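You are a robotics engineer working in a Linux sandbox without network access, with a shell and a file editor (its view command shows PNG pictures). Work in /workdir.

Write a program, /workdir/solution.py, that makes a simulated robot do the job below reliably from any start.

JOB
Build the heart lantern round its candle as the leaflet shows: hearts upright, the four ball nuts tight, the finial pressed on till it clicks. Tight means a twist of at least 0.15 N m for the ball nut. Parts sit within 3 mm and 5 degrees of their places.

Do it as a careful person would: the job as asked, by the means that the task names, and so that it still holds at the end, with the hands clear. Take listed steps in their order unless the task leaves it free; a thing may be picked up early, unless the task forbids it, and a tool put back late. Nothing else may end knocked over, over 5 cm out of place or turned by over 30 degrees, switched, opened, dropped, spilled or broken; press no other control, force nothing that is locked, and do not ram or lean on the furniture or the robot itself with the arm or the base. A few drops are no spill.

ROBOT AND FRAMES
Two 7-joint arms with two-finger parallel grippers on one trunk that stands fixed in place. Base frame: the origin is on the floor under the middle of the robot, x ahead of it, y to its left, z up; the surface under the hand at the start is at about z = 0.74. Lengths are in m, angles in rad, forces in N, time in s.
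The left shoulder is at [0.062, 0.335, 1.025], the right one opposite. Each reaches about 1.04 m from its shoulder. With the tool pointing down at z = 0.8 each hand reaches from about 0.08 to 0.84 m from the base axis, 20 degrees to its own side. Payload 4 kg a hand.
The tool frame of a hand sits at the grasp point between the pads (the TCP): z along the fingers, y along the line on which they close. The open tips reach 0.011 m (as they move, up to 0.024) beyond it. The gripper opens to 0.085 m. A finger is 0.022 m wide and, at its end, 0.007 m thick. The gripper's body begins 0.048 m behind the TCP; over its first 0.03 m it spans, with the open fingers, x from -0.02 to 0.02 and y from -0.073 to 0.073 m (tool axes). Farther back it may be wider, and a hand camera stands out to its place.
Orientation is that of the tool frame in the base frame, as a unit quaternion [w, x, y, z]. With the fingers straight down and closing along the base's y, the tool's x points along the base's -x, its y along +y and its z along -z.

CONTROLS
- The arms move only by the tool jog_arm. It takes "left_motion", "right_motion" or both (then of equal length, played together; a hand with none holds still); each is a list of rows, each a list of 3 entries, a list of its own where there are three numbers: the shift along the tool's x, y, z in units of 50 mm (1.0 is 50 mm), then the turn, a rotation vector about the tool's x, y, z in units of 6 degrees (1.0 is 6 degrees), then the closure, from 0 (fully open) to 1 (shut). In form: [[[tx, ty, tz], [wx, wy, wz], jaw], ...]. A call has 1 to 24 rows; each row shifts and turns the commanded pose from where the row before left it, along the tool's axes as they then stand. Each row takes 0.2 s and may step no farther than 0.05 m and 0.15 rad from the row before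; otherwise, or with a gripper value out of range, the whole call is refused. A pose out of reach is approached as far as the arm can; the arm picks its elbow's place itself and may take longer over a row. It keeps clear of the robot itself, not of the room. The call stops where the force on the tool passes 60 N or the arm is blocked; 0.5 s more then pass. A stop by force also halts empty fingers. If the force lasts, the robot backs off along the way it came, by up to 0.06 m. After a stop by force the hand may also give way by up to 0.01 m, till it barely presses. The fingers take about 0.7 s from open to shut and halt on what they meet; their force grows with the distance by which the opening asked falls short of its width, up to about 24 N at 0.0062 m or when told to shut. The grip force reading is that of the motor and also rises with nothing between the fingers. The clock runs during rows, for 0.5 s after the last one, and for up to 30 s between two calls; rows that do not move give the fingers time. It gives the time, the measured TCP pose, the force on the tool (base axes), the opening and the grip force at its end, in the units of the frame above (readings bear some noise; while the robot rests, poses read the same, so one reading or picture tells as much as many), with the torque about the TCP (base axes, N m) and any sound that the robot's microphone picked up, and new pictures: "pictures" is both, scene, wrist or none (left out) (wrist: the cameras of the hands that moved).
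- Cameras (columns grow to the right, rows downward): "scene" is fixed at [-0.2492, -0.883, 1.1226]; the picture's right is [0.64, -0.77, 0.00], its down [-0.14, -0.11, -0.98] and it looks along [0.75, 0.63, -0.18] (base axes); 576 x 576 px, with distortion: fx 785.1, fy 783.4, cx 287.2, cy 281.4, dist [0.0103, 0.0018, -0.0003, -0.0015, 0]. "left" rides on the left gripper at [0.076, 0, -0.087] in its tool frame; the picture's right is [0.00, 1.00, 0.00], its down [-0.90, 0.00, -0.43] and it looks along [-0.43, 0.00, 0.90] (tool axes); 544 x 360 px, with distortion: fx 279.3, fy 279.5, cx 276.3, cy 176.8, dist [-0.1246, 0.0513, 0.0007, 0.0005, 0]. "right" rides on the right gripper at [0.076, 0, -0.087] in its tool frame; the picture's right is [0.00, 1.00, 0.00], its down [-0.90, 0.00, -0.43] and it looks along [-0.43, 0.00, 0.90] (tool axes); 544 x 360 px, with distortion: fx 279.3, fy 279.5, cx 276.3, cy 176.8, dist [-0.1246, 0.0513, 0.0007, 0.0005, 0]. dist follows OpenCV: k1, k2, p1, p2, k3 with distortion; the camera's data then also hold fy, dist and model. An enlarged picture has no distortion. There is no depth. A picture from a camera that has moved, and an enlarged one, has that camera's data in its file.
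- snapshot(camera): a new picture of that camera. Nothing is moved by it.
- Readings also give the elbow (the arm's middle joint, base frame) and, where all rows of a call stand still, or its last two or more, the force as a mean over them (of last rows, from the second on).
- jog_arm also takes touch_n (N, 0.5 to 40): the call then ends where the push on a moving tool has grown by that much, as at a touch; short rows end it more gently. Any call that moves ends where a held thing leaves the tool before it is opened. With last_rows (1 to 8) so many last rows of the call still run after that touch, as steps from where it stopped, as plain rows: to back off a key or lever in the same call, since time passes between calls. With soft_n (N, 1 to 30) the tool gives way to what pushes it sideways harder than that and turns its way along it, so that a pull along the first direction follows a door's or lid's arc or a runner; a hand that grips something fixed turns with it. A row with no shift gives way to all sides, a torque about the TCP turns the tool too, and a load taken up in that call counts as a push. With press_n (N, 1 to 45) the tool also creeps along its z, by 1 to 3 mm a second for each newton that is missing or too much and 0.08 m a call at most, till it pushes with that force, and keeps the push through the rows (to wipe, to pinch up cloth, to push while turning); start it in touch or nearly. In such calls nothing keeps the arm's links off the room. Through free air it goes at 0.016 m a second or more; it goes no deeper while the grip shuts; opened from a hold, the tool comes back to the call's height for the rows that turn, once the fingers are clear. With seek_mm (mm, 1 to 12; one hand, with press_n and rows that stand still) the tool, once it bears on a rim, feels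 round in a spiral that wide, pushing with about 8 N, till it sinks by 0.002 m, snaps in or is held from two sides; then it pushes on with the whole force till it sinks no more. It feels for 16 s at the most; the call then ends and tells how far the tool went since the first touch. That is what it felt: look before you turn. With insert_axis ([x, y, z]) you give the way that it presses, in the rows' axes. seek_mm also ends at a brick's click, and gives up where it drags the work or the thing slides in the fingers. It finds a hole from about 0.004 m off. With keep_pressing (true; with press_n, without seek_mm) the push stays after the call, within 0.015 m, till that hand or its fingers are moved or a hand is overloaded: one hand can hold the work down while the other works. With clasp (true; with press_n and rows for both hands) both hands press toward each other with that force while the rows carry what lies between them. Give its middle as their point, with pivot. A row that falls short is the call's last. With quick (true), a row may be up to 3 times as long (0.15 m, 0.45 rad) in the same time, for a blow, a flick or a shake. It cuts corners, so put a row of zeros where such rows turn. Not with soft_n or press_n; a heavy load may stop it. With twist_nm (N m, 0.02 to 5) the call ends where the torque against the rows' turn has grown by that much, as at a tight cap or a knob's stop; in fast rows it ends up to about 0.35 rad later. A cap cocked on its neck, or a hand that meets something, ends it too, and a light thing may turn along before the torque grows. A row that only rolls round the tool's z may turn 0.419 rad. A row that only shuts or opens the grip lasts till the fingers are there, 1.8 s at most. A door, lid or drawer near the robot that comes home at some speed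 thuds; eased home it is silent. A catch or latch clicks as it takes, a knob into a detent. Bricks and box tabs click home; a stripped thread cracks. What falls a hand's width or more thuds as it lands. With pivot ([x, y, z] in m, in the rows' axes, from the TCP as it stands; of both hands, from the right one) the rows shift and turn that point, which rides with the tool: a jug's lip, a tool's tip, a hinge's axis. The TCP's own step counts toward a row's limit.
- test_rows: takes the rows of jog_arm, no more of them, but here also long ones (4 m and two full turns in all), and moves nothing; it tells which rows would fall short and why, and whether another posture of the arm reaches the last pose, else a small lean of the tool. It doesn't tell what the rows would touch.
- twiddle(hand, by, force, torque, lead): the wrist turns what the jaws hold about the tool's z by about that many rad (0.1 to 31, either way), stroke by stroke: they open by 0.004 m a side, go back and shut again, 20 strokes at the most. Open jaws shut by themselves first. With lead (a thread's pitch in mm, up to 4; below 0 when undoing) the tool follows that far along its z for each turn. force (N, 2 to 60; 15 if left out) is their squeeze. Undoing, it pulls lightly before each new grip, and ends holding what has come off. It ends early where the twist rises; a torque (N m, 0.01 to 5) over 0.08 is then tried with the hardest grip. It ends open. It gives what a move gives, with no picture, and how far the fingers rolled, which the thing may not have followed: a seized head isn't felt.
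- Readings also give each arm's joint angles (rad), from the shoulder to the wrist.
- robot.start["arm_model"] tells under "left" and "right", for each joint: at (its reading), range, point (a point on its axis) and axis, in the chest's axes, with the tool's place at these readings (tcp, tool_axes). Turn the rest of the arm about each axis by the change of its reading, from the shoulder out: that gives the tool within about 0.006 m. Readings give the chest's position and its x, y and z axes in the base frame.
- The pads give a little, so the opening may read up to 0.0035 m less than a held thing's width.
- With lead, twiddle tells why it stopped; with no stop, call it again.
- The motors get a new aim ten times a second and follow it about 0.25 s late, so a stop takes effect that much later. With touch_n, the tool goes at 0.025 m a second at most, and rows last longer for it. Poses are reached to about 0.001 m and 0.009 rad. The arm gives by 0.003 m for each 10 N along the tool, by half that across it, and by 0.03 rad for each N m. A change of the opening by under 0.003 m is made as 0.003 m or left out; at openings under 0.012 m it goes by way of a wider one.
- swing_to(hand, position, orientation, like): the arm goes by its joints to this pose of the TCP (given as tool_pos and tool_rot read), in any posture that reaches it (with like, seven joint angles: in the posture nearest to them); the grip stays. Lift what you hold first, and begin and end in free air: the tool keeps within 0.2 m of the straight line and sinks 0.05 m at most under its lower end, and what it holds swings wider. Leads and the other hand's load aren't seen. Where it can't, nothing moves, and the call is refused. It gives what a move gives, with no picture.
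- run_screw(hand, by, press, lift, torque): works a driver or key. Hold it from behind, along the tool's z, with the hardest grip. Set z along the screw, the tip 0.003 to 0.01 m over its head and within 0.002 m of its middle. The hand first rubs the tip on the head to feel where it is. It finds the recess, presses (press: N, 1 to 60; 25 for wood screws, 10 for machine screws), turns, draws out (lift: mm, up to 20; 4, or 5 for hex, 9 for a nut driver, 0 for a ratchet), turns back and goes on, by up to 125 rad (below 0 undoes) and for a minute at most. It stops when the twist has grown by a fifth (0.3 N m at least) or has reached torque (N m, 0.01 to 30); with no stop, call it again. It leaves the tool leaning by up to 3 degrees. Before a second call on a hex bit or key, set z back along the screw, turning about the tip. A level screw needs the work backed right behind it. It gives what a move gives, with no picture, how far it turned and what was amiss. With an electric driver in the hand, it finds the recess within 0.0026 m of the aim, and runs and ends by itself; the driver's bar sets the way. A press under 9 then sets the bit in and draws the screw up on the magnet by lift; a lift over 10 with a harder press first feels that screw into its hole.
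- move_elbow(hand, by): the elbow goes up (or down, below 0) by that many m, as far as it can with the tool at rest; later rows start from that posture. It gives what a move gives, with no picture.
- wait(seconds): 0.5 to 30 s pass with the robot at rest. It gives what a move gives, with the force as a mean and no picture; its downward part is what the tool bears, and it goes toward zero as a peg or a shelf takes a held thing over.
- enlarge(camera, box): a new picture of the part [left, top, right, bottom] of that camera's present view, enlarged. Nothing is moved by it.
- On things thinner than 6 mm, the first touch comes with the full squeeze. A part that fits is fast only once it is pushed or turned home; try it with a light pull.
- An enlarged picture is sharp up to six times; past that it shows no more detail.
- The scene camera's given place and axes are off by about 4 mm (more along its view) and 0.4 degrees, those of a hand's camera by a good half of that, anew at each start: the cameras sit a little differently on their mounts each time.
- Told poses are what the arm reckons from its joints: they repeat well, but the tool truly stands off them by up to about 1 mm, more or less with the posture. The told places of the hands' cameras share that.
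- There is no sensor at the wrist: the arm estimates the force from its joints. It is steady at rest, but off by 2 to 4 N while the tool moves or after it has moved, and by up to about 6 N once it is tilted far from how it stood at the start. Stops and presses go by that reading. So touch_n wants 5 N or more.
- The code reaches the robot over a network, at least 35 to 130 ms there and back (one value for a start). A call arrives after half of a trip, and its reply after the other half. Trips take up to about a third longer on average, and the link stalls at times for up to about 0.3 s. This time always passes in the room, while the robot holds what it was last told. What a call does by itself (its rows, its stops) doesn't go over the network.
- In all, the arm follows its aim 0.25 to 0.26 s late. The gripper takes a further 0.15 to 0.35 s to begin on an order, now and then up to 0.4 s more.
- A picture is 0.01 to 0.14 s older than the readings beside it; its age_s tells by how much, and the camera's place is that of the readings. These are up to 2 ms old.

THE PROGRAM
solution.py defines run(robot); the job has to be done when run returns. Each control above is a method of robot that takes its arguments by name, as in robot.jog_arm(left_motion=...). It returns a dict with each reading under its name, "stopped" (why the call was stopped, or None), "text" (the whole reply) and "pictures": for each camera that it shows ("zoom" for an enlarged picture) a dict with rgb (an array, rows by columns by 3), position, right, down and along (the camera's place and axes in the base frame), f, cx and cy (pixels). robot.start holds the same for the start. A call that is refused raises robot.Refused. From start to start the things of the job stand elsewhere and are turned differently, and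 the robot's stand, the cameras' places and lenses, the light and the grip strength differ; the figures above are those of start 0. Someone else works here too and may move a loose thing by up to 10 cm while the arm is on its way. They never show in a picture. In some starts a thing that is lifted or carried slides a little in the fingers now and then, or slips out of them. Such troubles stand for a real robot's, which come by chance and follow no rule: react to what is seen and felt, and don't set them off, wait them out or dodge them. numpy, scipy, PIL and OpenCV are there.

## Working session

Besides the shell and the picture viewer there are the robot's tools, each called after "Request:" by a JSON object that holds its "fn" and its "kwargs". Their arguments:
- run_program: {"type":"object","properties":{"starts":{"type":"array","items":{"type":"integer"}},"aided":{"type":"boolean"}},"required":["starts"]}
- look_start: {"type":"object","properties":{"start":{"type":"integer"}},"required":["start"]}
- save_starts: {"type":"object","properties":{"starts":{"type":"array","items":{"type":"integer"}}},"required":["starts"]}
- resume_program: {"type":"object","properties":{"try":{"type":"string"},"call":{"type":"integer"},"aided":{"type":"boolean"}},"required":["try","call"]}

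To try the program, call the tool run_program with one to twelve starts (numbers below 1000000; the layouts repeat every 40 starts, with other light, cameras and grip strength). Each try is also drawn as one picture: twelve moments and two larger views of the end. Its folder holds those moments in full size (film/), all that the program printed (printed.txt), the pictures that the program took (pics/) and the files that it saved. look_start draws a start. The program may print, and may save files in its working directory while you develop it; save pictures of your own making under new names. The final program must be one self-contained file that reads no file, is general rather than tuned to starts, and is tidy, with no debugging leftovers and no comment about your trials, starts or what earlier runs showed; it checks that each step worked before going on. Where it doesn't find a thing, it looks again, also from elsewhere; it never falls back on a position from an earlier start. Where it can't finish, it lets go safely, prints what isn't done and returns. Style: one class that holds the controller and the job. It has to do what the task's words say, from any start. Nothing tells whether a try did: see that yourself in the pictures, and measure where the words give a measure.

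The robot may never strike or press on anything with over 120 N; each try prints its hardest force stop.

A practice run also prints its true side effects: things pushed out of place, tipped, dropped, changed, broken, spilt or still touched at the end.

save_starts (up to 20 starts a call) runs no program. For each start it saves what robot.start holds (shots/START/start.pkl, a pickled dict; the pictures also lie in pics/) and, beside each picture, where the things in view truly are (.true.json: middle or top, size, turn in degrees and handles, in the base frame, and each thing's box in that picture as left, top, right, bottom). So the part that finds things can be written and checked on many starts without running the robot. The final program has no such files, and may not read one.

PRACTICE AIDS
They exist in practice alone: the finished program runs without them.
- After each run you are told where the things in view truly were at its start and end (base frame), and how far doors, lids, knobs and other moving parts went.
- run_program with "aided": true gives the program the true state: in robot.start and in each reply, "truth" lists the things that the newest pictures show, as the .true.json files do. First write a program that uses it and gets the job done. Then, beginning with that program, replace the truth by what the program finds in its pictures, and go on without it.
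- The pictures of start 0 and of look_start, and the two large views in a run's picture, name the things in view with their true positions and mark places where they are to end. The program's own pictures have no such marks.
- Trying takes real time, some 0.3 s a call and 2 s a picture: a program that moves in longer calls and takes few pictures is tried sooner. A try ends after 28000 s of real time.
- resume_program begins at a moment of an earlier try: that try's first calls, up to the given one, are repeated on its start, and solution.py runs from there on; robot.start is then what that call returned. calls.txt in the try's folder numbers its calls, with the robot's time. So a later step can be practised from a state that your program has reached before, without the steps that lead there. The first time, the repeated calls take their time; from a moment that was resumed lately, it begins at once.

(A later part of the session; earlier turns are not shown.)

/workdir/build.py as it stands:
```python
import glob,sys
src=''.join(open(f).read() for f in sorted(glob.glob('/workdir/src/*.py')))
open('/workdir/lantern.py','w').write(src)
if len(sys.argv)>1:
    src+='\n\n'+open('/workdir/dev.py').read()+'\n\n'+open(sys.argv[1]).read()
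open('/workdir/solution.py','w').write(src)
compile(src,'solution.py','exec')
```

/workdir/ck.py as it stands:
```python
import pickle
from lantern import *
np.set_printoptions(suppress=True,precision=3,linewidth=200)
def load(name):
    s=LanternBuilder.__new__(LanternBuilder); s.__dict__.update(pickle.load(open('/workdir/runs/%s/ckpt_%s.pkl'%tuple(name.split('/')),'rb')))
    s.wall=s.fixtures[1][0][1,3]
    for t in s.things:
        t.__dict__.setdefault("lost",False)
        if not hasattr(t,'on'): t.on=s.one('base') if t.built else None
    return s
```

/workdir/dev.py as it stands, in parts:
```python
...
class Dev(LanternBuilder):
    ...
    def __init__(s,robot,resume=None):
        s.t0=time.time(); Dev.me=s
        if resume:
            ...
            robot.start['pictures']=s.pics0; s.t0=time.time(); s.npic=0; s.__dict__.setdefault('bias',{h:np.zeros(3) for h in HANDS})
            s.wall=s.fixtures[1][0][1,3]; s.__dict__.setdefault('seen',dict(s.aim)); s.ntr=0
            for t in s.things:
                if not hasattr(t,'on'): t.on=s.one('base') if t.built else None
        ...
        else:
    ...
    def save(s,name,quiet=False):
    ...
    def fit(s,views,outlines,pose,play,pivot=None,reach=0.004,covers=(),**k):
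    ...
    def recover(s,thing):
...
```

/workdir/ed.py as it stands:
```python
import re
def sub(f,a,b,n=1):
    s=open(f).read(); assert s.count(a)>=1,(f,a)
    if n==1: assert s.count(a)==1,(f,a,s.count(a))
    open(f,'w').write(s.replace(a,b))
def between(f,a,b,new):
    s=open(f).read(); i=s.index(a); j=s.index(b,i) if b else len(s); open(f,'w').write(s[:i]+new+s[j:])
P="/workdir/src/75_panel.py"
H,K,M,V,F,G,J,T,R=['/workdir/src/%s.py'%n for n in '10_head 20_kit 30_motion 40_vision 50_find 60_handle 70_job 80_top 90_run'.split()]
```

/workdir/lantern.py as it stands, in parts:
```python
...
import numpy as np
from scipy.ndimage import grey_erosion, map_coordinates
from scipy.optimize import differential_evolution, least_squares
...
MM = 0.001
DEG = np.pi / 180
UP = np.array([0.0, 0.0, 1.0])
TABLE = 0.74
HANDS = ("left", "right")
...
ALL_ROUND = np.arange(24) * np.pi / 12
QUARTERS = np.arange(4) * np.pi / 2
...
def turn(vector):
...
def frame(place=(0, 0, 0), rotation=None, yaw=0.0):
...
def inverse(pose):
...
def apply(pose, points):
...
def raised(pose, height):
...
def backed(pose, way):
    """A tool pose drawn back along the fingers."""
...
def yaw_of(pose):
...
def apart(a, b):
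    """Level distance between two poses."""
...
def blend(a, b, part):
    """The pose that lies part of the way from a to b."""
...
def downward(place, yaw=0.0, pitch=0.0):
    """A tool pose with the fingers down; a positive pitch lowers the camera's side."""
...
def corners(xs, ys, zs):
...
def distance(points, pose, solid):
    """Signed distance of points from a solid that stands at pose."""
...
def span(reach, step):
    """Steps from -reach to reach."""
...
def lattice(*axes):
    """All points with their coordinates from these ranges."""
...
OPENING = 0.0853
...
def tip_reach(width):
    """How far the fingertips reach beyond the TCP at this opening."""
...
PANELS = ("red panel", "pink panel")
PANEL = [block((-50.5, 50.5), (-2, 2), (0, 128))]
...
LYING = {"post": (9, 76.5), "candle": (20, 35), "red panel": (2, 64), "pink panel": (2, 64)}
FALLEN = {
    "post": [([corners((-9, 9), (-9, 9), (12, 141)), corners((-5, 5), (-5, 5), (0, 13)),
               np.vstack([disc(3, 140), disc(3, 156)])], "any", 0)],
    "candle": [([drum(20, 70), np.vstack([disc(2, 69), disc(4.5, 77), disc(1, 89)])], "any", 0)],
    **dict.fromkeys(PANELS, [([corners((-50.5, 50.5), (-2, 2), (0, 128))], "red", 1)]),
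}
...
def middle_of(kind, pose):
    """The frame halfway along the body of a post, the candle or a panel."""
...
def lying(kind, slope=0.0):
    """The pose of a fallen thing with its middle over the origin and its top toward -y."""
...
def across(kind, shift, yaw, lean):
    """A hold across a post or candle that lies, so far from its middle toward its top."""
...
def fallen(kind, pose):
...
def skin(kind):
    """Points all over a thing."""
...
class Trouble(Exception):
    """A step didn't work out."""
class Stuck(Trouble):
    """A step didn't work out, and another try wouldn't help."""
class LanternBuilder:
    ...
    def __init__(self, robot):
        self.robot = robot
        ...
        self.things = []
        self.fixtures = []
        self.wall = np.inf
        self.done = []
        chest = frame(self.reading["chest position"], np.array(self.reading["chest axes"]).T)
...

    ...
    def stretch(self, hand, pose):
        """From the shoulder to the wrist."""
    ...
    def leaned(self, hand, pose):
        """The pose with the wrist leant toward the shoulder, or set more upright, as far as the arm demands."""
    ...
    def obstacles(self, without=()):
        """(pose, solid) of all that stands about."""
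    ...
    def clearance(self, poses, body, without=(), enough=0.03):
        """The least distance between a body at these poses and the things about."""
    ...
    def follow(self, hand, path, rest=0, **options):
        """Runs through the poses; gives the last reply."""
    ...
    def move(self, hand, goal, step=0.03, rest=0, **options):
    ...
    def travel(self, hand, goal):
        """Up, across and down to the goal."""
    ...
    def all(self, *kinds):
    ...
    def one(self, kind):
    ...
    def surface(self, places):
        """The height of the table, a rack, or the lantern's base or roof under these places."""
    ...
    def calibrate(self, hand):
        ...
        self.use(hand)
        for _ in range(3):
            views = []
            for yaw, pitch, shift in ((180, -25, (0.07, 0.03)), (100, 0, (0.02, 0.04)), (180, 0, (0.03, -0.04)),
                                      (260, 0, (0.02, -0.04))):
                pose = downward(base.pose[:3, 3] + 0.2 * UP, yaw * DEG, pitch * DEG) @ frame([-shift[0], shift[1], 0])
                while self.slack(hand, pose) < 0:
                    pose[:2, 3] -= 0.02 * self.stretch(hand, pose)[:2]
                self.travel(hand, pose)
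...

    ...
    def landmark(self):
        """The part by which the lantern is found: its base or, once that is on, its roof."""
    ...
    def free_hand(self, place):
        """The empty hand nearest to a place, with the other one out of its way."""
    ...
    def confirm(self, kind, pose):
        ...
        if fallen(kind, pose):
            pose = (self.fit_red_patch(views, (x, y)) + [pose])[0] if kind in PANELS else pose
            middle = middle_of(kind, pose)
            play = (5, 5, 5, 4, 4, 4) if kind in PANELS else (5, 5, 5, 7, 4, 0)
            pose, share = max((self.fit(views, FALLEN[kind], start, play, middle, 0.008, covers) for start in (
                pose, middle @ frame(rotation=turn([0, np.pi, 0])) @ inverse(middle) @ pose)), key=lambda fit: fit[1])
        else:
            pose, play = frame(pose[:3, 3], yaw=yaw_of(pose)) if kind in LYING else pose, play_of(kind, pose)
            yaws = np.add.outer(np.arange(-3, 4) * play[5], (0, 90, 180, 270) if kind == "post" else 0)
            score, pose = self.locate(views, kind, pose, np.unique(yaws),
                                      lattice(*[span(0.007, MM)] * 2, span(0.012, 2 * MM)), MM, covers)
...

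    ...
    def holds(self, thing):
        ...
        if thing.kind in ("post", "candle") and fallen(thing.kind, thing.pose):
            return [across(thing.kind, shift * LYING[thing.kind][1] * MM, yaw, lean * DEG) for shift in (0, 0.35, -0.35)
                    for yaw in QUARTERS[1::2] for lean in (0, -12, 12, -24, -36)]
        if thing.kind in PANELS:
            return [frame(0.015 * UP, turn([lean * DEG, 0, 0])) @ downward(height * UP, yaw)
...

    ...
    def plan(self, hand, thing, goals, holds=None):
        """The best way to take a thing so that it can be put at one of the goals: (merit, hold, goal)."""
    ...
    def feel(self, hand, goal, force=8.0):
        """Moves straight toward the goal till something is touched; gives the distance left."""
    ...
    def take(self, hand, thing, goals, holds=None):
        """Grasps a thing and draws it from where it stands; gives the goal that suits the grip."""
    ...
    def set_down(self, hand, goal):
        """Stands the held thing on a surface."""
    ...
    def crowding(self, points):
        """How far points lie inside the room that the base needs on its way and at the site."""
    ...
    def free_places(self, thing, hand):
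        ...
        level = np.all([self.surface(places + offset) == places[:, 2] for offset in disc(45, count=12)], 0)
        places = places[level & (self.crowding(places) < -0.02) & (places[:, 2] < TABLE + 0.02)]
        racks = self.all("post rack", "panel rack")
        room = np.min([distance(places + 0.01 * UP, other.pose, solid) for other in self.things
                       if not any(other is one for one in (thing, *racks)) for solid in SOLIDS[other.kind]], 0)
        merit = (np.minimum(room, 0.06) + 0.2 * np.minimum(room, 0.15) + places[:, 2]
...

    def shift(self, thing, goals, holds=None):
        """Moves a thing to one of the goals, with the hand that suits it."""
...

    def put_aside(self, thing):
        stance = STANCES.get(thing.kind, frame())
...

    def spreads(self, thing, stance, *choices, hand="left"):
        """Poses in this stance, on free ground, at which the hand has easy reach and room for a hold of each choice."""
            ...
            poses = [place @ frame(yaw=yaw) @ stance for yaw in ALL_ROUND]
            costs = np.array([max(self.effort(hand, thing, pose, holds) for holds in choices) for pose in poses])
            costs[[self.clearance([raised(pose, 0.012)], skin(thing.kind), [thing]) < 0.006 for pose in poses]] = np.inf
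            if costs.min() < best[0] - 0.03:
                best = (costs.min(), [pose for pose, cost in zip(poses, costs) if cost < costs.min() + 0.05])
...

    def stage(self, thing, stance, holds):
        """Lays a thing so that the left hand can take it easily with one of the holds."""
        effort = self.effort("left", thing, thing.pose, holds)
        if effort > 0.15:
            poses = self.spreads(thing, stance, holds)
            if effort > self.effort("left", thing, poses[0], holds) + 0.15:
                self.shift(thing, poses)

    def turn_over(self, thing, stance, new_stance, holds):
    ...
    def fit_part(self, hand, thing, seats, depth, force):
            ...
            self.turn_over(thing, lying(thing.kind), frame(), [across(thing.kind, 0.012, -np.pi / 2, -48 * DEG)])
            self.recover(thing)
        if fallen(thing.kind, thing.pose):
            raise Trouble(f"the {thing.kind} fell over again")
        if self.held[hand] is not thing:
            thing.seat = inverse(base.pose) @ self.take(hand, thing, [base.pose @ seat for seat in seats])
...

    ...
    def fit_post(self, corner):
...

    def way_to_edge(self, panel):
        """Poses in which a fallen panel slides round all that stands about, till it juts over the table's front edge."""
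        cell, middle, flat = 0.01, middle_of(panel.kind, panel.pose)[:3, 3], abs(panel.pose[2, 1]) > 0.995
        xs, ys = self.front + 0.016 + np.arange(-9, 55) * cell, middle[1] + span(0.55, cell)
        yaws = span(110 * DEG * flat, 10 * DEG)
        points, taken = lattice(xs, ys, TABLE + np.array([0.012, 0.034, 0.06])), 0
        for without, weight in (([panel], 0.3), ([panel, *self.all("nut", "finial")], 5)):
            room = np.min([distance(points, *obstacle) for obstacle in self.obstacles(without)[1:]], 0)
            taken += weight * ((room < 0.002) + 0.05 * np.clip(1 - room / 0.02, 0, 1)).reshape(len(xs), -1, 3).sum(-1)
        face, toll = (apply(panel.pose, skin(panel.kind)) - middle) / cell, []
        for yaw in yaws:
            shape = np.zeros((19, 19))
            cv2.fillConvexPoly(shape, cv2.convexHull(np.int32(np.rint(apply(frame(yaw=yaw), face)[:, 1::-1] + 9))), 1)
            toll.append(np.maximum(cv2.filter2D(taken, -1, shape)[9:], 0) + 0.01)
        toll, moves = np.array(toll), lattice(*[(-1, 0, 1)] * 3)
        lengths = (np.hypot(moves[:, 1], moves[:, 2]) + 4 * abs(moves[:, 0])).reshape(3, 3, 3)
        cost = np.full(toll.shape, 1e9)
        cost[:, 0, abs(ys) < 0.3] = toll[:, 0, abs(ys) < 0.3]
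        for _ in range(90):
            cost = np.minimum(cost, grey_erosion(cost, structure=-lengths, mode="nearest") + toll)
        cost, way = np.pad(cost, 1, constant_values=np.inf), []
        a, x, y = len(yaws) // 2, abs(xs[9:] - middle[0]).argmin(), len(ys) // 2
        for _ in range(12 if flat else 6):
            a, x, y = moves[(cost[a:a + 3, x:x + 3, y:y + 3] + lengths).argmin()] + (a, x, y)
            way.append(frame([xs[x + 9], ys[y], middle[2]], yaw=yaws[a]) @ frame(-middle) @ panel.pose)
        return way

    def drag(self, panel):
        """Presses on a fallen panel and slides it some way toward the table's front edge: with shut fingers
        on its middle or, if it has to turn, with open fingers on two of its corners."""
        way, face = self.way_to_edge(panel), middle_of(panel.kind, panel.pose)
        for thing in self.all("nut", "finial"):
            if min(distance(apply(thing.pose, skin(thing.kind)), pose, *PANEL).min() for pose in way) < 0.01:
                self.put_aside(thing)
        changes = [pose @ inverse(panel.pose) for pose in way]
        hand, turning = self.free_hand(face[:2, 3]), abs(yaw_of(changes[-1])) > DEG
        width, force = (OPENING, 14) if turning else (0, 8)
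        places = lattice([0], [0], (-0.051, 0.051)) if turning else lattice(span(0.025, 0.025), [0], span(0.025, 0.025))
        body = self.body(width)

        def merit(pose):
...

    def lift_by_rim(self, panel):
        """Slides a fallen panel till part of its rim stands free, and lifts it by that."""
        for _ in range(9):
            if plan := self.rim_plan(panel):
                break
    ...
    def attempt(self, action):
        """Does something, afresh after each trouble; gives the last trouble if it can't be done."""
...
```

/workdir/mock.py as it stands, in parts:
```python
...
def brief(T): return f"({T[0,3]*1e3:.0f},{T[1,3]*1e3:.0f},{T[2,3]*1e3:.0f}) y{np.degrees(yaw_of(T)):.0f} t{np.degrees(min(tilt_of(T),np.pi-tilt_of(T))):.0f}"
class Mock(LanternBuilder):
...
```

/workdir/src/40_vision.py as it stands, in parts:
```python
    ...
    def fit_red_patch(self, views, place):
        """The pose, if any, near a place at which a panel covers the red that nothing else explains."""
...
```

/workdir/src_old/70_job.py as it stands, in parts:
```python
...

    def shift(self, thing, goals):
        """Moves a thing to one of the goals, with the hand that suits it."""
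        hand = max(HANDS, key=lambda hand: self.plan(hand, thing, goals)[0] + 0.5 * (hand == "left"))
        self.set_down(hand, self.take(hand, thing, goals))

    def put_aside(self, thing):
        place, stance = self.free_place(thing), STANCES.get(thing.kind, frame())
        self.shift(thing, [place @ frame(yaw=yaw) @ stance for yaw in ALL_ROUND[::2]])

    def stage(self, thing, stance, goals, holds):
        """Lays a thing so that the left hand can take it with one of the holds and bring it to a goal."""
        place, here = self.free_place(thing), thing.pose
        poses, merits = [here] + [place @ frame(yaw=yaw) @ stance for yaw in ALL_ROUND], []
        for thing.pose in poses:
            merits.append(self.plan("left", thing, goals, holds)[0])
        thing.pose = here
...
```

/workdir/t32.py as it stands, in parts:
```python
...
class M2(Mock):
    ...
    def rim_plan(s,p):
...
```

```bash
cd /workdir && python3 - <<'E'
from ed import *
between(F,'''            pose = (self.fit_red_patch(views, (x, y)) + [pose])[0] if kind in PANELS else pose
''','''        else:
            pose, play = frame''','''            middle = middle_of(kind, pose)
            if kind in PANELS:
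                starts, play = self.fit_red_patch(views, (x, y)), (5, 5, 5, 4, 4, 4)
            else:
                starts, play = [middle @ frame(rotation=turn([0, np.pi, 0])) @ inverse(middle) @ pose], (5, 5, 5, 7, 4, 0)
            pose, share = max((self.fit(views, FALLEN[kind], start, play, middle_of(kind, start), 0.008, covers)
                               for start in (pose, *starts)), key=lambda fit: fit[1])
''')
sub(G,'''            return [across(thing.kind, shift * LYING[thing.kind][1] * MM, yaw, lean * DEG) for shift in (0, 0.35, -0.35)
                    for yaw in QUARTERS[1::2] for lean in (0, -12, 12, -24, -36)]
''','''            return [frame(yaw=roll * DEG) @ backed(across(thing.kind, shift * LYING[thing.kind][1] * MM, yaw, lean * DEG),
                                                   abs(roll) * 0.35 * MM)
                    for shift in (0, 0.35, -0.35) for yaw in QUARTERS[1::2] for lean in (0, -12, 12, -24, -36)
                    for roll in (0, -14, 14)]
''')
between(J,'''    def shift(self, thing, goals, holds=None):''','''    def put_aside''','''    def shift(self, thing, goals):
        """Moves a thing to one of the goals with the hand that suits it, or at least to their place, however turned."""
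        middle = apply(goals[0], skin(thing.kind)).mean(0)
        turned = [frame(middle, yaw=yaw) @ frame(-middle) @ goals[0] for yaw in ALL_ROUND]
        for poses in (goals, [pose for pose in turned if self.roomy(thing, pose)]):
            merit, hand = max((self.plan(hand, thing, poses)[0] + 0.5 * (hand == "left"), hand)
                              for hand in HANDS if not self.held[hand])
            if merit > -np.inf:
                break
        self.set_down(hand, self.take(hand, thing, poses))

    def roomy(self, thing, pose):
        return self.clearance([raised(pose, 0.012)], skin(thing.kind), [thing]) > 0.006

''')
sub(J,'''            costs = np.array([max(self.effort(hand, thing, pose, holds) for holds in choices) for pose in poses])
            costs[[self.clearance([raised(pose, 0.012)], skin(thing.kind), [thing]) < 0.006 for pose in poses]] = np.inf
''','''            costs = np.array([max(self.effort(hand, thing, pose, holds) for holds in choices)
                              if self.roomy(thing, pose) else np.inf for pose in poses])
''')
sub(J,'''        effort = self.effort("left", thing, thing.pose, holds)
        if effort > 0.15:
            poses = self.spreads(thing, stance, holds)
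            if effort > self.effort("left", thing, poses[0], holds) + 0.15:
                self.shift(thing, poses)
''','''        for _ in range(3):
            effort = self.effort("left", thing, thing.pose, holds)
            poses = effort > 0.15 and self.spreads(thing, stance, holds)
            if not poses or effort < self.effort("left", thing, poses[0], holds) + 0.15:
                return
            self.shift(thing, poses)
''')
sub(J,'''            self.recover(thing)
        if fallen(thing.kind, thing.pose):
            raise Trouble(f"the {thing.kind} fell over again")
''','''            place = thing.pose[:3, 3]
            self.recover(thing)
            if fallen(thing.kind, thing.pose):
                self.shunned.append(place)
                raise Trouble(f"the {thing.kind} fell over again")
''')
sub(J,'''        places = places[level & (self.crowding(places) < -0.02) & (places[:, 2] < TABLE + 0.02)]
''','''        places = places[level & (self.crowding(places) < -0.02) & (places[:, 2] < TABLE + 0.02)]
        for place in self.shunned:
            places = places[np.linalg.norm(places - place, axis=1) > 0.055]
''')
sub(M,'''        self.fixtures = []
''','''        self.fixtures = []
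        self.shunned = []
''')
between(P,'''    def way_to_edge(self, panel):''','''    def lift_by_rim''','''    def way_to_edge(self, panel):
        """Poses in which a fallen panel slides round all that stands about, till it juts over the table's front edge.
        It turns away from tall things, where the open hand has room."""
        cell, middle, flat = 0.01, middle_of(panel.kind, panel.pose)[:3, 3], abs(panel.pose[2, 1]) > 0.995
        xs, ys = self.front + 0.016 + np.arange(-9, 55) * cell, middle[1] + span(0.55, cell)
        yaws = span(110 * DEG * flat, 10 * DEG)
        points, taken = lattice(xs, ys, TABLE + np.array([0.012, 0.034, 0.06])), 0
        for without, weight in (([panel], 0.3), ([panel, *self.all("nut", "finial")], 5)):
            room = np.min([distance(points, *obstacle) for obstacle in self.obstacles(without)[1:]], 0)
            room = room.reshape(len(xs), -1, 3)
            taken += weight * ((room < 0.002) + 0.05 * np.clip(1 - room / 0.02, 0, 1)).sum(-1)
        face, toll = (apply(panel.pose, skin(panel.kind)) - middle) / cell, []
        for yaw in yaws:
            shape = np.zeros((19, 19))
            cv2.fillConvexPoly(shape, cv2.convexHull(np.int32(np.rint(apply(frame(yaw=yaw), face)[:, 1::-1] + 9))), 1)
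            toll.append(np.maximum(cv2.filter2D(taken, -1, shape)[9:], 0) + 0.01)
        toll, moves = np.array(toll), lattice(*[(-1, 0, 1)] * 3)
        tall = ~(room[..., 2] < 0.002)
        turning = 4 + 4 * np.maximum(10 - distance_transform_edt(tall)[9:], 0)
        lengths = np.hypot(moves[:, 1], moves[:, 2]).reshape(3, 3, 3)
        cost = np.full(toll.shape, 1e9)
        cost[:, 0, abs(ys) < 0.3] = toll[:, 0, abs(ys) < 0.3]
        for _ in range(90):
            slid, turned = (grey_erosion(cost, structure=-part, mode="nearest") for part in (lengths[:1], lengths))
            cost = np.minimum(cost, np.minimum(slid, turned + turning) + toll)
        cost, way = np.pad(cost, 1, constant_values=np.inf), []
        a, x, y = len(yaws) // 2, abs(xs[9:] - middle[0]).argmin(), len(ys) // 2
        for _ in range(12 if flat else 6):
            onward = (cost[a:a + 3, x:x + 3, y:y + 3] + lengths).ravel() + turning[x, y] * abs(moves[:, 0])
            a, x, y = moves[onward.argmin()] + (a, x, y)
            way.append(frame([xs[x + 9], ys[y], middle[2]], yaw=yaws[a]) @ frame(-middle) @ panel.pose)
        return way

    def press_plan(self, hand, panel, changes, width):
        """Where fingers so wide apart best press on a fallen panel, and through how many of the changes
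        of its pose the hand then has room."""
        face, body, options = middle_of(panel.kind, panel.pose), self.body(width), []
        places = lattice([0], [0], (-0.051, 0.051)) if width else lattice(span(0.025, 0.025), [0], span(0.025, 0.025))
        for point, yaw in product(apply(face, places), QUARTERS[1::2] if width else ALL_ROUND[::2]):
            pose = downward(point + tip_reach(width) * UP, yaw_of(face) + yaw)
            poses = [self.leaned(hand, raised(pose, 0.04))] + [
                self.leaned(hand, raised(change @ pose, 0.012)) for change in [np.eye(4), *changes]]
            rooms = np.array([self.clearance([pose], body, [panel], 0.012) for pose in poses])
            count = int(np.cumprod(rooms > 0.005).sum())
            strain = max(self.strain(hand, pose) for pose in (poses[1], poses[count - 1]))
            options.append((0.1 * count + 40 * rooms[:count].min(initial=0.012) * (count > 2) - 9 * (count < 3) - strain
                            - 5 * (apart(pose, face) + pose[2, 3]) + 3 * pose[0, 3], pose, count - 2))
        return max(options, key=lambda option: option[0])[1:]

    def drag(self, panel):
        """Presses on a fallen panel and slides it some way toward the table's front edge: with shut fingers
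        on its middle or, if it has to turn, with open fingers on two of its corners."""
        way = self.way_to_edge(panel)
        for thing in self.all("nut", "finial"):
            if min(distance(apply(thing.pose, skin(thing.kind)), pose, *PANEL).min() for pose in way) < 0.01:
                self.put_aside(thing)
        changes = [pose @ inverse(panel.pose) for pose in way]
        straight = int(np.cumprod([abs(yaw_of(change)) < DEG for change in changes]).sum())
        hand = self.free_hand(middle_of(panel.kind, panel.pose)[:2, 3])
        width, force = OPENING, 14
        pose, count = self.press_plan(hand, panel, changes, width)
        if count <= straight:
            width, force = 0, 8
            pose, count = self.press_plan(hand, panel, changes[:straight or 3], width)
        if count < 1:
            raise Stuck("there is no room to slide a fallen panel")
        self.jaw[hand] = 1 - width / OPENING
        self.travel(hand, raised(pose, 0.04))
        self.feel(hand, self.leaned(hand, raised(pose, -0.02)), 6)
        self.follow(hand, [self.aim[hand]], rest=3, press_n=force)
        path = [self.aim[hand]] + [self.leaned(hand, change @ self.aim[hand]) for change in changes[:count]]
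        self.follow(hand, [blend(a, b, part) for a, b in zip(path, path[1:]) for part in (0.5, 1)], press_n=force)
        self.move(hand, raised(self.aim[hand], 0.04))
        panel.pose = way[count - 1]
        self.recover(panel)
        if apart(*(middle_of(panel.kind, pose) for pose in (panel.pose, way[count - 1]))) > 0.02:
            self.recover(self.landmark())

''')
sub(P,'''        for _ in range(9):
            if plan := self.rim_plan(panel):''','''        for _ in range(12):
            if plan := self.rim_plan(panel):''')
sub(H,'from scipy.ndimage import grey_erosion, map_coordinates','from scipy.ndimage import distance_transform_edt, grey_erosion, map_coordinates')
sub('ck.py','    for t in s.things:','    s.__dict__.setdefault("shunned",[])\n    for t in s.things:')
sub('dev.py',"s.__dict__.setdefault('seen',dict(s.aim));","s.__dict__.setdefault('seen',dict(s.aim)); s.__dict__.setdefault('shunned',[]);")
E
python3 build.py; cat t32.py; grep -h "RECOVERED" runs/035_start12{1,8}/log.txt runs/035_start132/log.txt | cut -c1-150; ls runs/035_start12{1,8}/ckpt_found* runs/035_start132/ckpt_found*
```

```text
import sys,time,io,contextlib
from lantern import *
from mock import Mock,brief
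from t30 import seen
class M2(Mock):
    def recover(s,t):
        s.notes.append('drag %.0f,%.0f,%.0f'%(*middle_of(t.kind,t.pose)[:2,3]*1e3,np.degrees(yaw_of(t.pose))))
        if s.clearance([raised(t.pose,.004)],skin(t.kind),[t])<-.003: raise Stuck('drag blocked')
    def rim_plan(s,p):
        r=Mock.rim_plan(s,p)
        if r: s.notes.append(f'rim {r[0][0]} {brief(middle_of(p.kind,p.pose))}')
        return r
    def walk_round(s,h):
        Mock.walk_round(s,h); p=s.held[h]; s.notes.append(f'stand {brief(middle_of(p.kind,p.pose))}')
rng=np.random.default_rng(1)
for k in map(int,sys.argv[2:]):
    for n in range(int(sys.argv[1])):
        s=M2(seen[k]+'/post_4'); col=('red','pink')[n%2]; p=s.all(col+' panel')[0]; p.on=None
        while True:
            p.pose=frame([rng.uniform(.45,.72),rng.uniform(-.28,.1),TABLE],yaw=rng.uniform(0,6.3))@lying(p.kind)
            if s.clearance([raised(p.pose,.004)],skin(p.kind),[p])>.002: break
        a=brief(middle_of(p.kind,p.pose)); t=time.time()
        try: s.fit_panel(col,1 if col=='red' else 2*(n//2%2)); r='OK'
        except Trouble as e: r='FAIL '+str(e)
        print(k,a,r,'|',', '.join(s.notes),f'{time.time()-t:.0f}s',flush=True)
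  RECOVERED red panel #182-201 (579.5,-195.5,1004.0) y1.9 t0.2 -> (572.4,-135.8,751.5) y3.7 t80.9
  RECOVERED red panel #208-246 (517.0,-145.8,751.5) y3.7 t80.9 -> (523.5,-138.6,751.2) y-3.5 t81.3
  RECOVERED red panel #253-271 (467.0,-148.6,751.2) y-3.5 t81.3 -> (482.6,-138.1,750.8) y-3.2 t81.2
  RECOVERED red panel #278-390 (427.0,-148.1,750.8) y-3.2 t81.2 -> (435.7,-135.1,743.3) y-3.4 t89.8
  RECOVERED red panel #397-416 (367.0,-145.1,743.3) y-43.4 t89.8 -> (423.1,-134.9,742.8) y-2.5 t89.9
  RECOVERED red panel #423-442 (367.0,-144.9,742.8) y-42.5 t89.9 -> (417.6,-134.6,743.7) y-2.0 t89.9
  RECOVERED red panel #449-467 (367.0,-144.6,743.7) y-42.0 t89.9 -> (417.5,-134.5,742.3) y-2.0 t90.0
  RECOVERED red panel #477-496 (367.0,-144.5,742.3) y-42.0 t90.0 -> (416.6,-134.6,743.3) y-2.0 t89.9
  RECOVERED red panel #503-522 (367.0,-144.6,743.3) y-42.0 t89.9 -> (416.8,-134.4,742.8) y-2.0 t89.9
  RECOVERED red panel #529-548 (367.0,-144.4,742.8) y-42.0 t89.9 -> (416.7,-134.6,743.5) y-2.1 t89.9
  RECOVERED red panel #555-574 (367.0,-144.6,743.5) y-42.1 t89.9 -> (415.8,-134.5,743.0) y-2.0 t89.9
  RECOVERED red panel #581-600 (367.0,-144.5,743.0) y-42.0 t89.9 -> (415.3,-134.5,743.1) y178.1 t89.9
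  RECOVERED red panel #607-625 (367.0,-144.5,743.1) y138.1 t89.9 -> (410.5,-133.7,742.7) y-1.9 t89.9
  RECOVERED red panel #633-652 (367.0,-143.7,742.7) y-31.9 t89.9 -> (410.4,-133.7,742.3) y-1.9 t89.9
  RECOVERED red panel #662-682 (367.0,-143.7,742.3) y-31.9 t89.9 -> (410.5,-133.6,743.0) y-1.9 t89.9
  RECOVERED red panel #689-708 (367.0,-143.6,743.0) y-31.9 t89.9 -> (410.5,-133.7,742.9) y-1.9 t90.0
  RECOVERED red panel #722-741 (367.0,-143.7,742.9) y-31.9 t90.0 -> (410.4,-133.6,742.3) y-1.9 t89.9
  RECOVERED red panel #748-767 (367.0,-143.6,742.3) y-31.9 t89.9 -> (410.5,-133.6,743.2) y-1.9 t90.0
  RECOVERED red panel #774-793 (367.0,-143.6,743.2) y-31.9 t90.0 -> (410.6,-133.7,743.5) y-1.9 t90.0
  RECOVERED red panel #801-820 (367.0,-143.7,743.5) y-31.9 t90.0 -> (410.6,-133.9,743.2) y178.1 t89.9
  RECOVERED red panel #827-847 (367.0,-143.9,743.2) y148.1 t89.9 -> (410.6,-133.8,743.0) y-2.0 t89.9
  RECOVERED red panel #854-873 (367.0,-143.8,743.0) y-32.0 t89.9 -> (410.5,-133.6,743.5) y178.1 t90.0
  RECOVERED red panel #880-899 (367.0,-143.6,743.5) y148.1 t90.0 -> (410.5,-133.7,743.0) y-1.9 t90.0
  RECOVERED red panel #208-227 (598.9,-251.6,1004.0) y-10.8 t0.1 -> (490.5,-120.9,754.0) y146.9 t82.6
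  RECOVERED red panel #234-252 (435.0,-170.9,754.0) y146.9 t82.6 -> (452.0,-162.0,741.8) y142.8 t89.9
  RECOVERED red panel #177-200 (547.7,-15.7,1004.0) y83.3 t0.0 -> (617.7,15.6,742.1) y-3.9 t89.9
runs/035_start121/ckpt_found202.pkl
runs/035_start121/ckpt_found247.pkl
runs/035_start121/ckpt_found272.pkl
runs/035_start121/ckpt_found391.pkl
runs/035_start121/ckpt_found417.pkl
runs/035_start121/ckpt_found443.pkl
runs/035_start121/ckpt_found468.pkl
runs/035_start121/ckpt_found497.pkl
runs/035_start121/ckpt_found523.pkl
runs/035_start121/ckpt_found549.pkl
runs/035_start121/ckpt_found575.pkl
runs/035_start121/ckpt_found601.pkl
runs/035_start121/ckpt_found626.pkl
runs/035_start121/ckpt_found653.pkl
runs/035_start121/ckpt_found683.pkl
runs/035_start121/ckpt_found709.pkl
runs/035_start121/ckpt_found742.pkl
runs/035_start121/ckpt_found768.pkl
runs/035_start121/ckpt_found794.pkl
runs/035_start121/ckpt_found821.pkl
runs/035_start121/ckpt_found848.pkl
runs/035_start121/ckpt_found874.pkl
runs/035_start121/ckpt_found900.pkl
runs/035_start128/ckpt_found228.pkl
runs/035_start128/ckpt_found253.pkl
runs/035_start132/ckpt_found201.pkl
```

```bash
cd /workdir && cat > t38.py <<'E'
import sys,time
from lantern import *
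from mock import Mock,brief
class M2(Mock):
    def recover(s,t):
        if t.kind not in PANELS: return
        s.notes.append('drag %.0f,%.0f,%.0f w%d'%(*middle_of(t.kind,t.pose)[:2,3]*1e3,np.degrees(yaw_of(t.pose)),max(s.jaw.values())<1))
        c=s.clearance([raised(t.pose,.004)],skin(t.kind),[t])
        if c<-.003: s.notes.append('BLOCK%.0f'%(c*1e3))
    def rim_plan(s,p):
        r=Mock.rim_plan(s,p)
        if r: s.notes.append(f'rim {r[0][0]} {brief(middle_of(p.kind,p.pose))}')
        return r
for name in sys.argv[1:]:
    s=M2(name); p=[p for p in s.all(*PANELS) if fallen(p.kind,p.pose)][0]; t=time.time(); a=brief(middle_of(p.kind,p.pose))
    try: s.lift_by_rim(p); r='OK'
    except Trouble as e: r='FAIL '+str(e)
    print(name,'front',round(s.front,3),brief(s.one('base').pose),brief(s.one('panel rack').pose),a,r,'|',', '.join(s.notes),f'{time.time()-t:.0f}s',flush=True)
E
python3 t38.py 035_start121/found202 035_start121/found391 035_start128/found228 035_start128/found253 035_start132/found201 2>&1 | cut -c1-500
```

```text
035_start121/found202 front 0.351 (490,-10,740) y-0 t0 (553,-329,740) y-3 t0 (572,-136,751) y4 t81 OK | drag 517,-146,4 w0, BLOCK-7, drag 457,-146,4 w0, BLOCK-8, drag 397,-156,4 w0, BLOCK-9, drag 367,-136,4 w0, rim r (367,-136,751) y4 t81 15s
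035_start121/found391 front 0.351 (490,-10,740) y-0 t0 (553,-329,740) y-3 t0 (436,-135,743) y-3 t90 OK | drag 407,-155,-33 w0, BLOCK-11, drag 377,-145,-43 w0, rim r (377,-145,743) y-43 t90 10s
035_start128/found228 front 0.349 (491,-11,740) y-0 t0 (571,-377,740) y1 t0 (490,-121,754) y147 t83 OK | drag 435,-171,147 w0, drag 375,-171,147 w0, rim r (375,-171,754) y147 t83 8s
035_start128/found253 front 0.349 (491,-11,740) y-0 t0 (571,-377,740) y1 t0 (452,-162,742) y143 t90 OK | drag 425,-172,133 w0, drag 365,-172,133 w0, rim r (365,-172,742) y133 t90 10s
035_start132/found201 front 0.347 (490,-1,740) y1 t0 (544,-322,740) y7 t0 (618,16,742) y-4 t90 OK | drag 653,-34,-4 w0, drag 643,-104,-94 w0, drag 523,-134,-94 w0, drag 403,-144,-94 w0, drag 363,-144,-94 w0, rim r (363,-144,742) y-94 t90 29s
```

```bash
cd /workdir && sed -i 's/        s.notes.append(.drag %.0f,%.0f,%.0f.%/        if t.kind not in PANELS: return\n&/' t32.py && (timeout 280 python3 t32.py 4 1 2 3 4 > o1.txt 2>&1 & timeout 280 python3 t32.py 4 5 8 10 12 > o2.txt 2>&1; wait); cat o1.txt o2.txt | grep -v '!!reach' | cut -c1-260; grep -c '!!reach' o1.txt o2.txt
```

```text
1 (673,-125,742) y-162 t90 OK | drag 587,-135,-92, drag 467,-135,-92, drag 367,-135,-92, rim r (367,-135,742) y-92 t90, stand (651,-120,790) y105 t90, stand (651,-120,804) y-75 t0 19s
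1 (660,-47,742) y-29 t90 OK | drag 617,-137,-89, drag 497,-137,-89, drag 377,-137,-89, rim r (377,-137,742) y-89 t90, stand (661,-120,790) y105 t90, stand (511,-500,804) y30 t0 18s
1 (646,-32,742) y156 t90 OK | aside finial, drag 647,88,96, drag 547,118,76, drag 427,128,76, drag 367,128,76, rim l (367,128,742) y76 t90, stand (641,340,806) y-120 t90, stand (641,340,819) y45 t0 22s
1 (684,-40,742) y-68 t90 OK | drag 597,-140,-88, drag 477,-140,-88, drag 367,-140,-88, rim r (367,-140,742) y-88 t90, stand (511,-500,790) y-150 t90, stand (571,-500,804) y30 t0 18s
2 (655,-53,742) y-29 t90 OK | aside finial, aside nut, drag 633,-33,1, drag 653,77,51, drag 563,117,91, aside nut, drag 443,127,91, drag 363,127,91, rim l (363,127,742) y91 t90, stand (647,290,806) y-120 t90, stand (647,120,804) y-105 t0 29s
2 (658,-80,742) y54 t90 OK | aside finial, aside nut, drag 653,40,64, drag 583,120,94, drag 463,120,94, aside nut, drag 363,120,94, rim l (363,120,742) y94 t90, stand (647,290,806) y-120 t90, stand (647,120,804) y-105 t0 26s
2 (652,-112,742) y76 t90 FAIL drag blocked | aside finial, drag 643,8,76, aside nut, drag 613,108,76, drag 493,128,76 21s
2 (659,-79,742) y-139 t90 OK | aside finial, aside nut, drag 633,41,-89, drag 583,121,-89, drag 463,121,-89, aside nut, drag 363,121,-89, rim l (363,121,742) y-89 t90, stand (647,290,806) y45 t90, stand (647,120,804) y60 t0 28s
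3 (708,23,742) y-118 t90 OK | aside finial, drag 623,143,-108, drag 513,143,-88, aside nut, drag 413,143,-88, rim l (413,143,742) y-88 t90, stand (647,140,790) y-105 t90, stand (467,190,804) y30 t0 17s
3 (678,77,742) y8 t90 FAIL drag blocked | aside finial, drag 603,137,-2, aside finial, aside nut, drag 483,167,-2 13s
3 (710,6,742) y122 t90 OK | drag 633,126,92, aside finial, drag 513,146,92, aside finial, aside nut, drag 413,146,92, rim l (413,146,742) y92 t90, stand (657,330,806) y45 t90, stand (517,190,804) y45 t0 22s
3 (700,-44,742) y42 t90 FAIL drag blocked | drag 663,76,42, aside finial, drag 543,166,42 13s
4 (617,-185,742) y144 t90 OK | drag 565,-175,134, drag 445,-165,134, drag 365,-165,134, rim r (365,-165,742) y134 t90, stand (469,-200,804) y150 t0 18s
4 (522,-172,742) y-62 t90 OK | drag 405,-172,-62, drag 365,-172,-62, rim r (365,-172,742) y-62 t90, stand (599,-200,790) y-105 t90, stand (599,-200,804) y60 t0 14s
5 (673,-125,742) y-162 t90 OK | drag 623,-145,-92, drag 503,-145,-92, drag 413,-145,-92, rim r (413,-145,742) y-92 t90, stand (657,-80,790) y-120 t90, stand (537,-170,804) y120 t0 19s
5 (710,-5,742) y-165 t90 OK | drag 633,-125,-85, drag 513,-145,-85, drag 413,-155,-85, rim r (413,-155,742) y-85 t90, stand (537,-170,790) y-45 t90, stand (607,-170,804) y60 t0 17s
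5 (660,-47,742) y-29 t90 OK | drag 593,-147,-89, drag 473,-147,-89, drag 413,-147,-89, rim r (413,-147,742) y-89 t90, stand (477,-180,790) y150 t90, stand (597,-170,804) y120 t0 18s
5 (644,38,742) y102 t90 OK | drag 653,-82,102, drag 553,-152,92, drag 433,-152,92, rim r (433,-152,742) y92 t90, stand (477,-180,790) y150 t90, stand (607,-170,804) y-120 t0 19s
8 (692,-119,742) y-147 t90 OK | drag 575,-169,-97, drag 455,-169,-97, drag 365,-169,-97, rim r (365,-169,742) y-97 t90, stand (659,80,790) y150 t90, stand (539,-200,804) y60 t0 18s
8 (646,-32,742) y156 t90 OK | drag 615,-152,116, drag 495,-172,96, drag 375,-172,96, rim r (375,-172,742) y96 t90, stand (659,-100,790) y90 t90, stand (539,-200,804) y150 t0 17s
8 (684,-40,742) y-68 t90 OK | drag 605,-160,-68, drag 485,-170,-78, drag 365,-170,-78, rim r (365,-170,742) y-78 t90, stand (479,-200,790) y150 t90, stand (599,-170,804) y75 t0 18s
8 (470,-182,742) y-85 t90 OK | drag 365,-172,-85, rim r (365,-172,742) y-85 t90, stand (649,-160,790) y-120 t90, stand (539,-200,804) y120 t0 8s
10 (480,-203,742) y102 t90 OK | rim r (480,-203,742) y102 t90, stand (647,-170,790) y75 t90, stand (537,-200,804) y90 t0 2s
10 (535,-161,742) y-152 t90 OK | drag 463,-171,-152, rim r (463,-171,742) y-152 t90, stand (537,-200,804) y0 t0 7s
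10 (712,14,742) y-74 t90 OK | drag 693,-106,-74, drag 573,-166,-74, drag 463,-166,-74, rim r (463,-166,742) y-74 t90, stand (647,-170,790) y-120 t90, stand (537,-200,804) y75 t0 20s
10 (711,-127,742) y107 t90 OK | drag 593,-167,107, drag 473,-167,107, rim r (473,-167,742) y107 t90, stand (647,-170,790) y60 t90, stand (537,-200,804) y90 t0 14s
12 (652,-112,742) y76 t90 OK | drag 623,-122,96, drag 503,-142,96, drag 383,-142,96, rim r (383,-142,742) y96 t90, stand (587,-500,790) y45 t90, stand (587,-500,804) y60 t0 21s
12 (683,-2,742) y-143 t90 OK | drag 633,-112,-93, drag 513,-132,-93, drag 393,-142,-93, drag 363,-142,-93, rim r (363,-142,742) y-93 t90, stand (597,-500,790) y-135 t90, stand (537,-500,804) y30 t0 24s
12 (659,-79,742) y-139 t90 OK | drag 633,-109,-89, drag 523,-129,-89, drag 403,-139,-89, drag 363,-139,-89, rim r (363,-139,742) y-89 t90, stand (587,-500,790) y-150 t90, stand (587,-500,804) y30 t0 24s
12 (670,-103,742) y99 t90 OK | drag 633,-113,89, drag 513,-133,89, drag 393,-143,89, drag 363,-143,89, rim r (363,-143,742) y89 t90, stand (537,-500,790) y45 t90, stand (597,-500,804) y-150 t0 26s
o1.txt:0
o2.txt:0
```

```bash
cd /workdir && python3 - <<'E'
from ed import *
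sub(P,'''        tall = ~(room[..., 2] < 0.002)
        turning = 4 + 4 * np.maximum(10 - distance_transform_edt(tall)[9:], 0)
''','''        turning = 4 + 1.2 * np.maximum(10 - distance_transform_edt(room[..., 2] > 0.002)[9:], 0)
''')
E
python3 build.py; (timeout 280 python3 t32.py 4 1 2 3 > o1.txt 2>&1 & (python3 t38.py 035_start121/found202 035_start121/found391 035_start128/found253 035_start132/found201; cat > t39.py <<'E'
import sys,time
from lantern import *
from mock import Mock,brief
class M2(Mock):
    def recover(s,t): pass
    def shift(s,t,g): a=brief(t.pose); Mock.shift(s,t,g); print('   shift',a,'->',brief(t.pose))
for name in sys.argv[1:]:
    s=M2(name); p=[p for p in s.all('post') if fallen(p.kind,p.pose)][0]; t=time.time(); m=middle_of('post',p.pose)
    p.pose=frame([*m[:2,3],s.surface(m[:3,3])],yaw=np.arctan2(m[0,2],-m[1,2]))@lying('post'); print(brief(m),brief(middle_of('post',p.pose)))
    try: s.fit_post(3); r='OK'
    except Trouble as e: r='FAIL '+str(e)
    print(name,r,s.notes,f'{time.time()-t:.0f}s',flush=True)
E
python3 t39.py 035_start129/trouble 035_start139/trouble 035_start126/trouble; python3 mock.py 032_start86/the_roof) > o2.txt 2>&1; wait); cat o1.txt o2.txt | cut -c1-260
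```

```text
1 (673,-125,742) y-162 t90 OK | drag 587,-135,-92, drag 467,-135,-92, drag 367,-135,-92, rim r (367,-135,742) y-92 t90, stand (651,-120,790) y105 t90, stand (651,-120,804) y-75 t0 16s
1 (660,-47,742) y-29 t90 OK | drag 617,-137,-89, drag 497,-137,-89, drag 377,-137,-89, rim r (377,-137,742) y-89 t90, stand (661,-120,790) y105 t90, stand (511,-500,804) y30 t0 16s
1 (646,-32,742) y156 t90 FAIL drag blocked | aside finial, drag 647,88,96, drag 547,118,76, drag 467,128,76 12s
1 (684,-40,742) y-68 t90 OK | drag 597,-140,-88, drag 477,-140,-88, drag 367,-140,-88, rim r (367,-140,742) y-88 t90, stand (511,-500,790) y-150 t90, stand (571,-500,804) y30 t0 16s
2 (655,-53,742) y-29 t90 OK | aside finial, aside nut, drag 633,-33,1, drag 653,77,51, drag 563,117,91, aside nut, drag 443,127,91, drag 363,127,91, rim l (363,127,742) y91 t90, stand (647,290,806) y-120 t90, stand (647,120,804) y-105 t0 26s
2 (658,-80,742) y54 t90 OK | aside finial, aside nut, drag 653,40,54, drag 593,120,94, drag 473,120,94, aside nut, drag 363,120,94, rim l (363,120,742) y94 t90, stand (647,290,806) y-120 t90, stand (647,120,804) y-105 t0 25s
2 (652,-112,742) y76 t90 FAIL drag blocked | aside finial, drag 653,8,46, aside nut, drag 583,118,76, drag 463,128,76 14s
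2 (659,-79,742) y-139 t90 OK | aside finial, aside nut, drag 633,41,-89, drag 583,121,-89, drag 463,121,-89, aside nut, drag 363,121,-89, rim l (363,121,742) y-89 t90, stand (647,290,806) y45 t90, stand (647,120,804) y60 t0 24s
3 (708,23,742) y-118 t90 OK | aside finial, drag 623,143,-108, drag 513,143,-88, aside nut, drag 413,143,-88, rim l (413,143,742) y-88 t90, stand (647,140,790) y-105 t90, stand (467,190,804) y30 t0 15s
3 (678,77,742) y8 t90 FAIL drag blocked | aside finial, drag 603,137,-2, aside finial, aside nut, drag 483,167,-2 12s
3 (710,6,742) y122 t90 OK | drag 633,126,92, aside finial, drag 513,146,92, aside finial, aside nut, drag 413,146,92, rim l (413,146,742) y92 t90, stand (657,330,806) y45 t90, stand (517,190,804) y45 t0 19s
3 (700,-44,742) y42 t90 FAIL drag blocked | drag 663,76,42, aside finial, drag 543,166,42 11s
035_start121/found202 front 0.351 (490,-10,740) y-0 t0 (553,-329,740) y-3 t0 (572,-136,751) y4 t81 OK | drag 517,-146,4 w0, BLOCK-7, drag 457,-146,4 w0, BLOCK-8, drag 397,-156,4 w0, BLOCK-9, drag 367,-136,4 w0, rim r (367,-136,751) y4 t81 13s
035_start121/found391 front 0.351 (490,-10,740) y-0 t0 (553,-329,740) y-3 t0 (436,-135,743) y-3 t90 OK | drag 407,-155,-33 w0, BLOCK-11, drag 377,-145,-43 w0, rim r (377,-145,743) y-43 t90 8s
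035_start128/found253 front 0.349 (491,-11,740) y-0 t0 (571,-377,740) y1 t0 (452,-162,742) y143 t90 OK | drag 425,-172,133 w0, drag 365,-172,133 w0, rim r (365,-172,742) y133 t90 9s
035_start132/found201 front 0.347 (490,-1,740) y1 t0 (544,-322,740) y7 t0 (618,16,742) y-4 t90 OK | drag 653,-34,-4 w0, drag 643,-104,-94 w0, drag 523,-134,-94 w0, drag 403,-144,-94 w0, drag 363,-144,-94 w0, rim r (363,-144,742) y-94 t90 26s
(392,407,749) y-89 t90 (392,407,749) y-89 t90
   shift (468,409,749) y-89 t90 -> (619,224,764) y-15 t90
   turn post 90 (468,409,749) y-89 t90 | (387,402,772) y-2 t18 s0.02 > (598,145,781) y75 t12 s0.01 > (593,129,782) y75 t48 s0.07 > (466,405,832) y-15 t42 s0.00
035_start129/trouble OK [] 1s
(750,141,750) y153 t90 (750,141,749) y153 t90
   shift (715,73,749) y153 t90 -> (645,256,764) y0 t90
   turn post 90 (715,73,749) y153 t90 | (750,141,768) y63 t0 s0.03 > (645,180,777) y-90 t0 s0.03 > (645,159,782) y90 t48 s0.07 > (640,163,847) y-105 t42 s0.02
035_start139/trouble OK [] 1s
(520,356,781) y139 t75 (520,356,764) y140 t90
   shift (471,298,764) y140 t90 -> (576,224,764) y165 t90
   shift (576,224,764) y165 t90 -> (595,366,764) y0 t90
   turn post 90 (471,298,764) y140 t90 | (503,335,783) y50 t0 s0.02 > (589,272,777) y75 t0 s0.03 > (596,298,783) y-105 t0 s0.04 > (595,290,777) y90 t0 s0.03 > (595,269,782) y90 t48 s0.12 > (470,281,847) y-30 t42 s0.00
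035_start126/trouble OK [] 3s
032_start86/the_roof
   turn nut 160 (374,163,751) y123 t20 | (374,163,770) y-15 t0 s0.09 > (609,280,779) y-18 t0 s0.00 > (605,287,785) y-60 t27 s0.04 > (617,280,781) y-0 t21 s0.00
   turn nut 112 (609,280,768) y180 t68 | (609,280,787) y-90 t0 s0.03 > (639,330,779) y-0 t0 s0.00 > (639,314,779) y90 t57 s0.09 > (613,265,776) y-75 t45 s0.01
   turn nut 10 (609,280,768) y-75 t10 | (609,282,789) y-75 t6 s0.03 > (611,280,783) y-0 t4 s0.00
   turn nut 130 (497,398,766) y2 t50 | (497,398,785) y30 t0 s0.01 > (639,320,779) y-47 t0 s0.02 > (643,304,779) y105 t57 s0.12 > (550,291,776) y45 t45 s0.01
   turn nut 28 (539,280,768) y45 t28 | (535,276,788) y45 t16 s0.06 > (544,280,782) y-0 t12 s0.00
   turn nut 120 (388,435,751) y-63 t60 | (388,435,770) y0 t0 s0.11 > (639,320,779) y-12 t0 s0.00 > (643,304,779) y105 t57 s0.12 > (550,291,776) y45 t45 s0.01
   turn nut 18 (539,280,768) y45 t18 | (537,278,788) y45 t10 s0.03 > (542,280,783) y-0 t8 s0.00
   meet (520,257,888) y90 t46 (520,240,880) y-0 t46
  ok 2204
```

```bash
cd /workdir && cat > x_c.py <<'E'
def run(robot):
    s=Dev(robot); s.verbose=False; s.maxt=3500
    if stretch(s,'finding the parts','the finial'): print('DONE')
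    s.attempt(s.withdraw); s.save('end')
E
python3 build.py x_c.py
```

```text
(no output)
```

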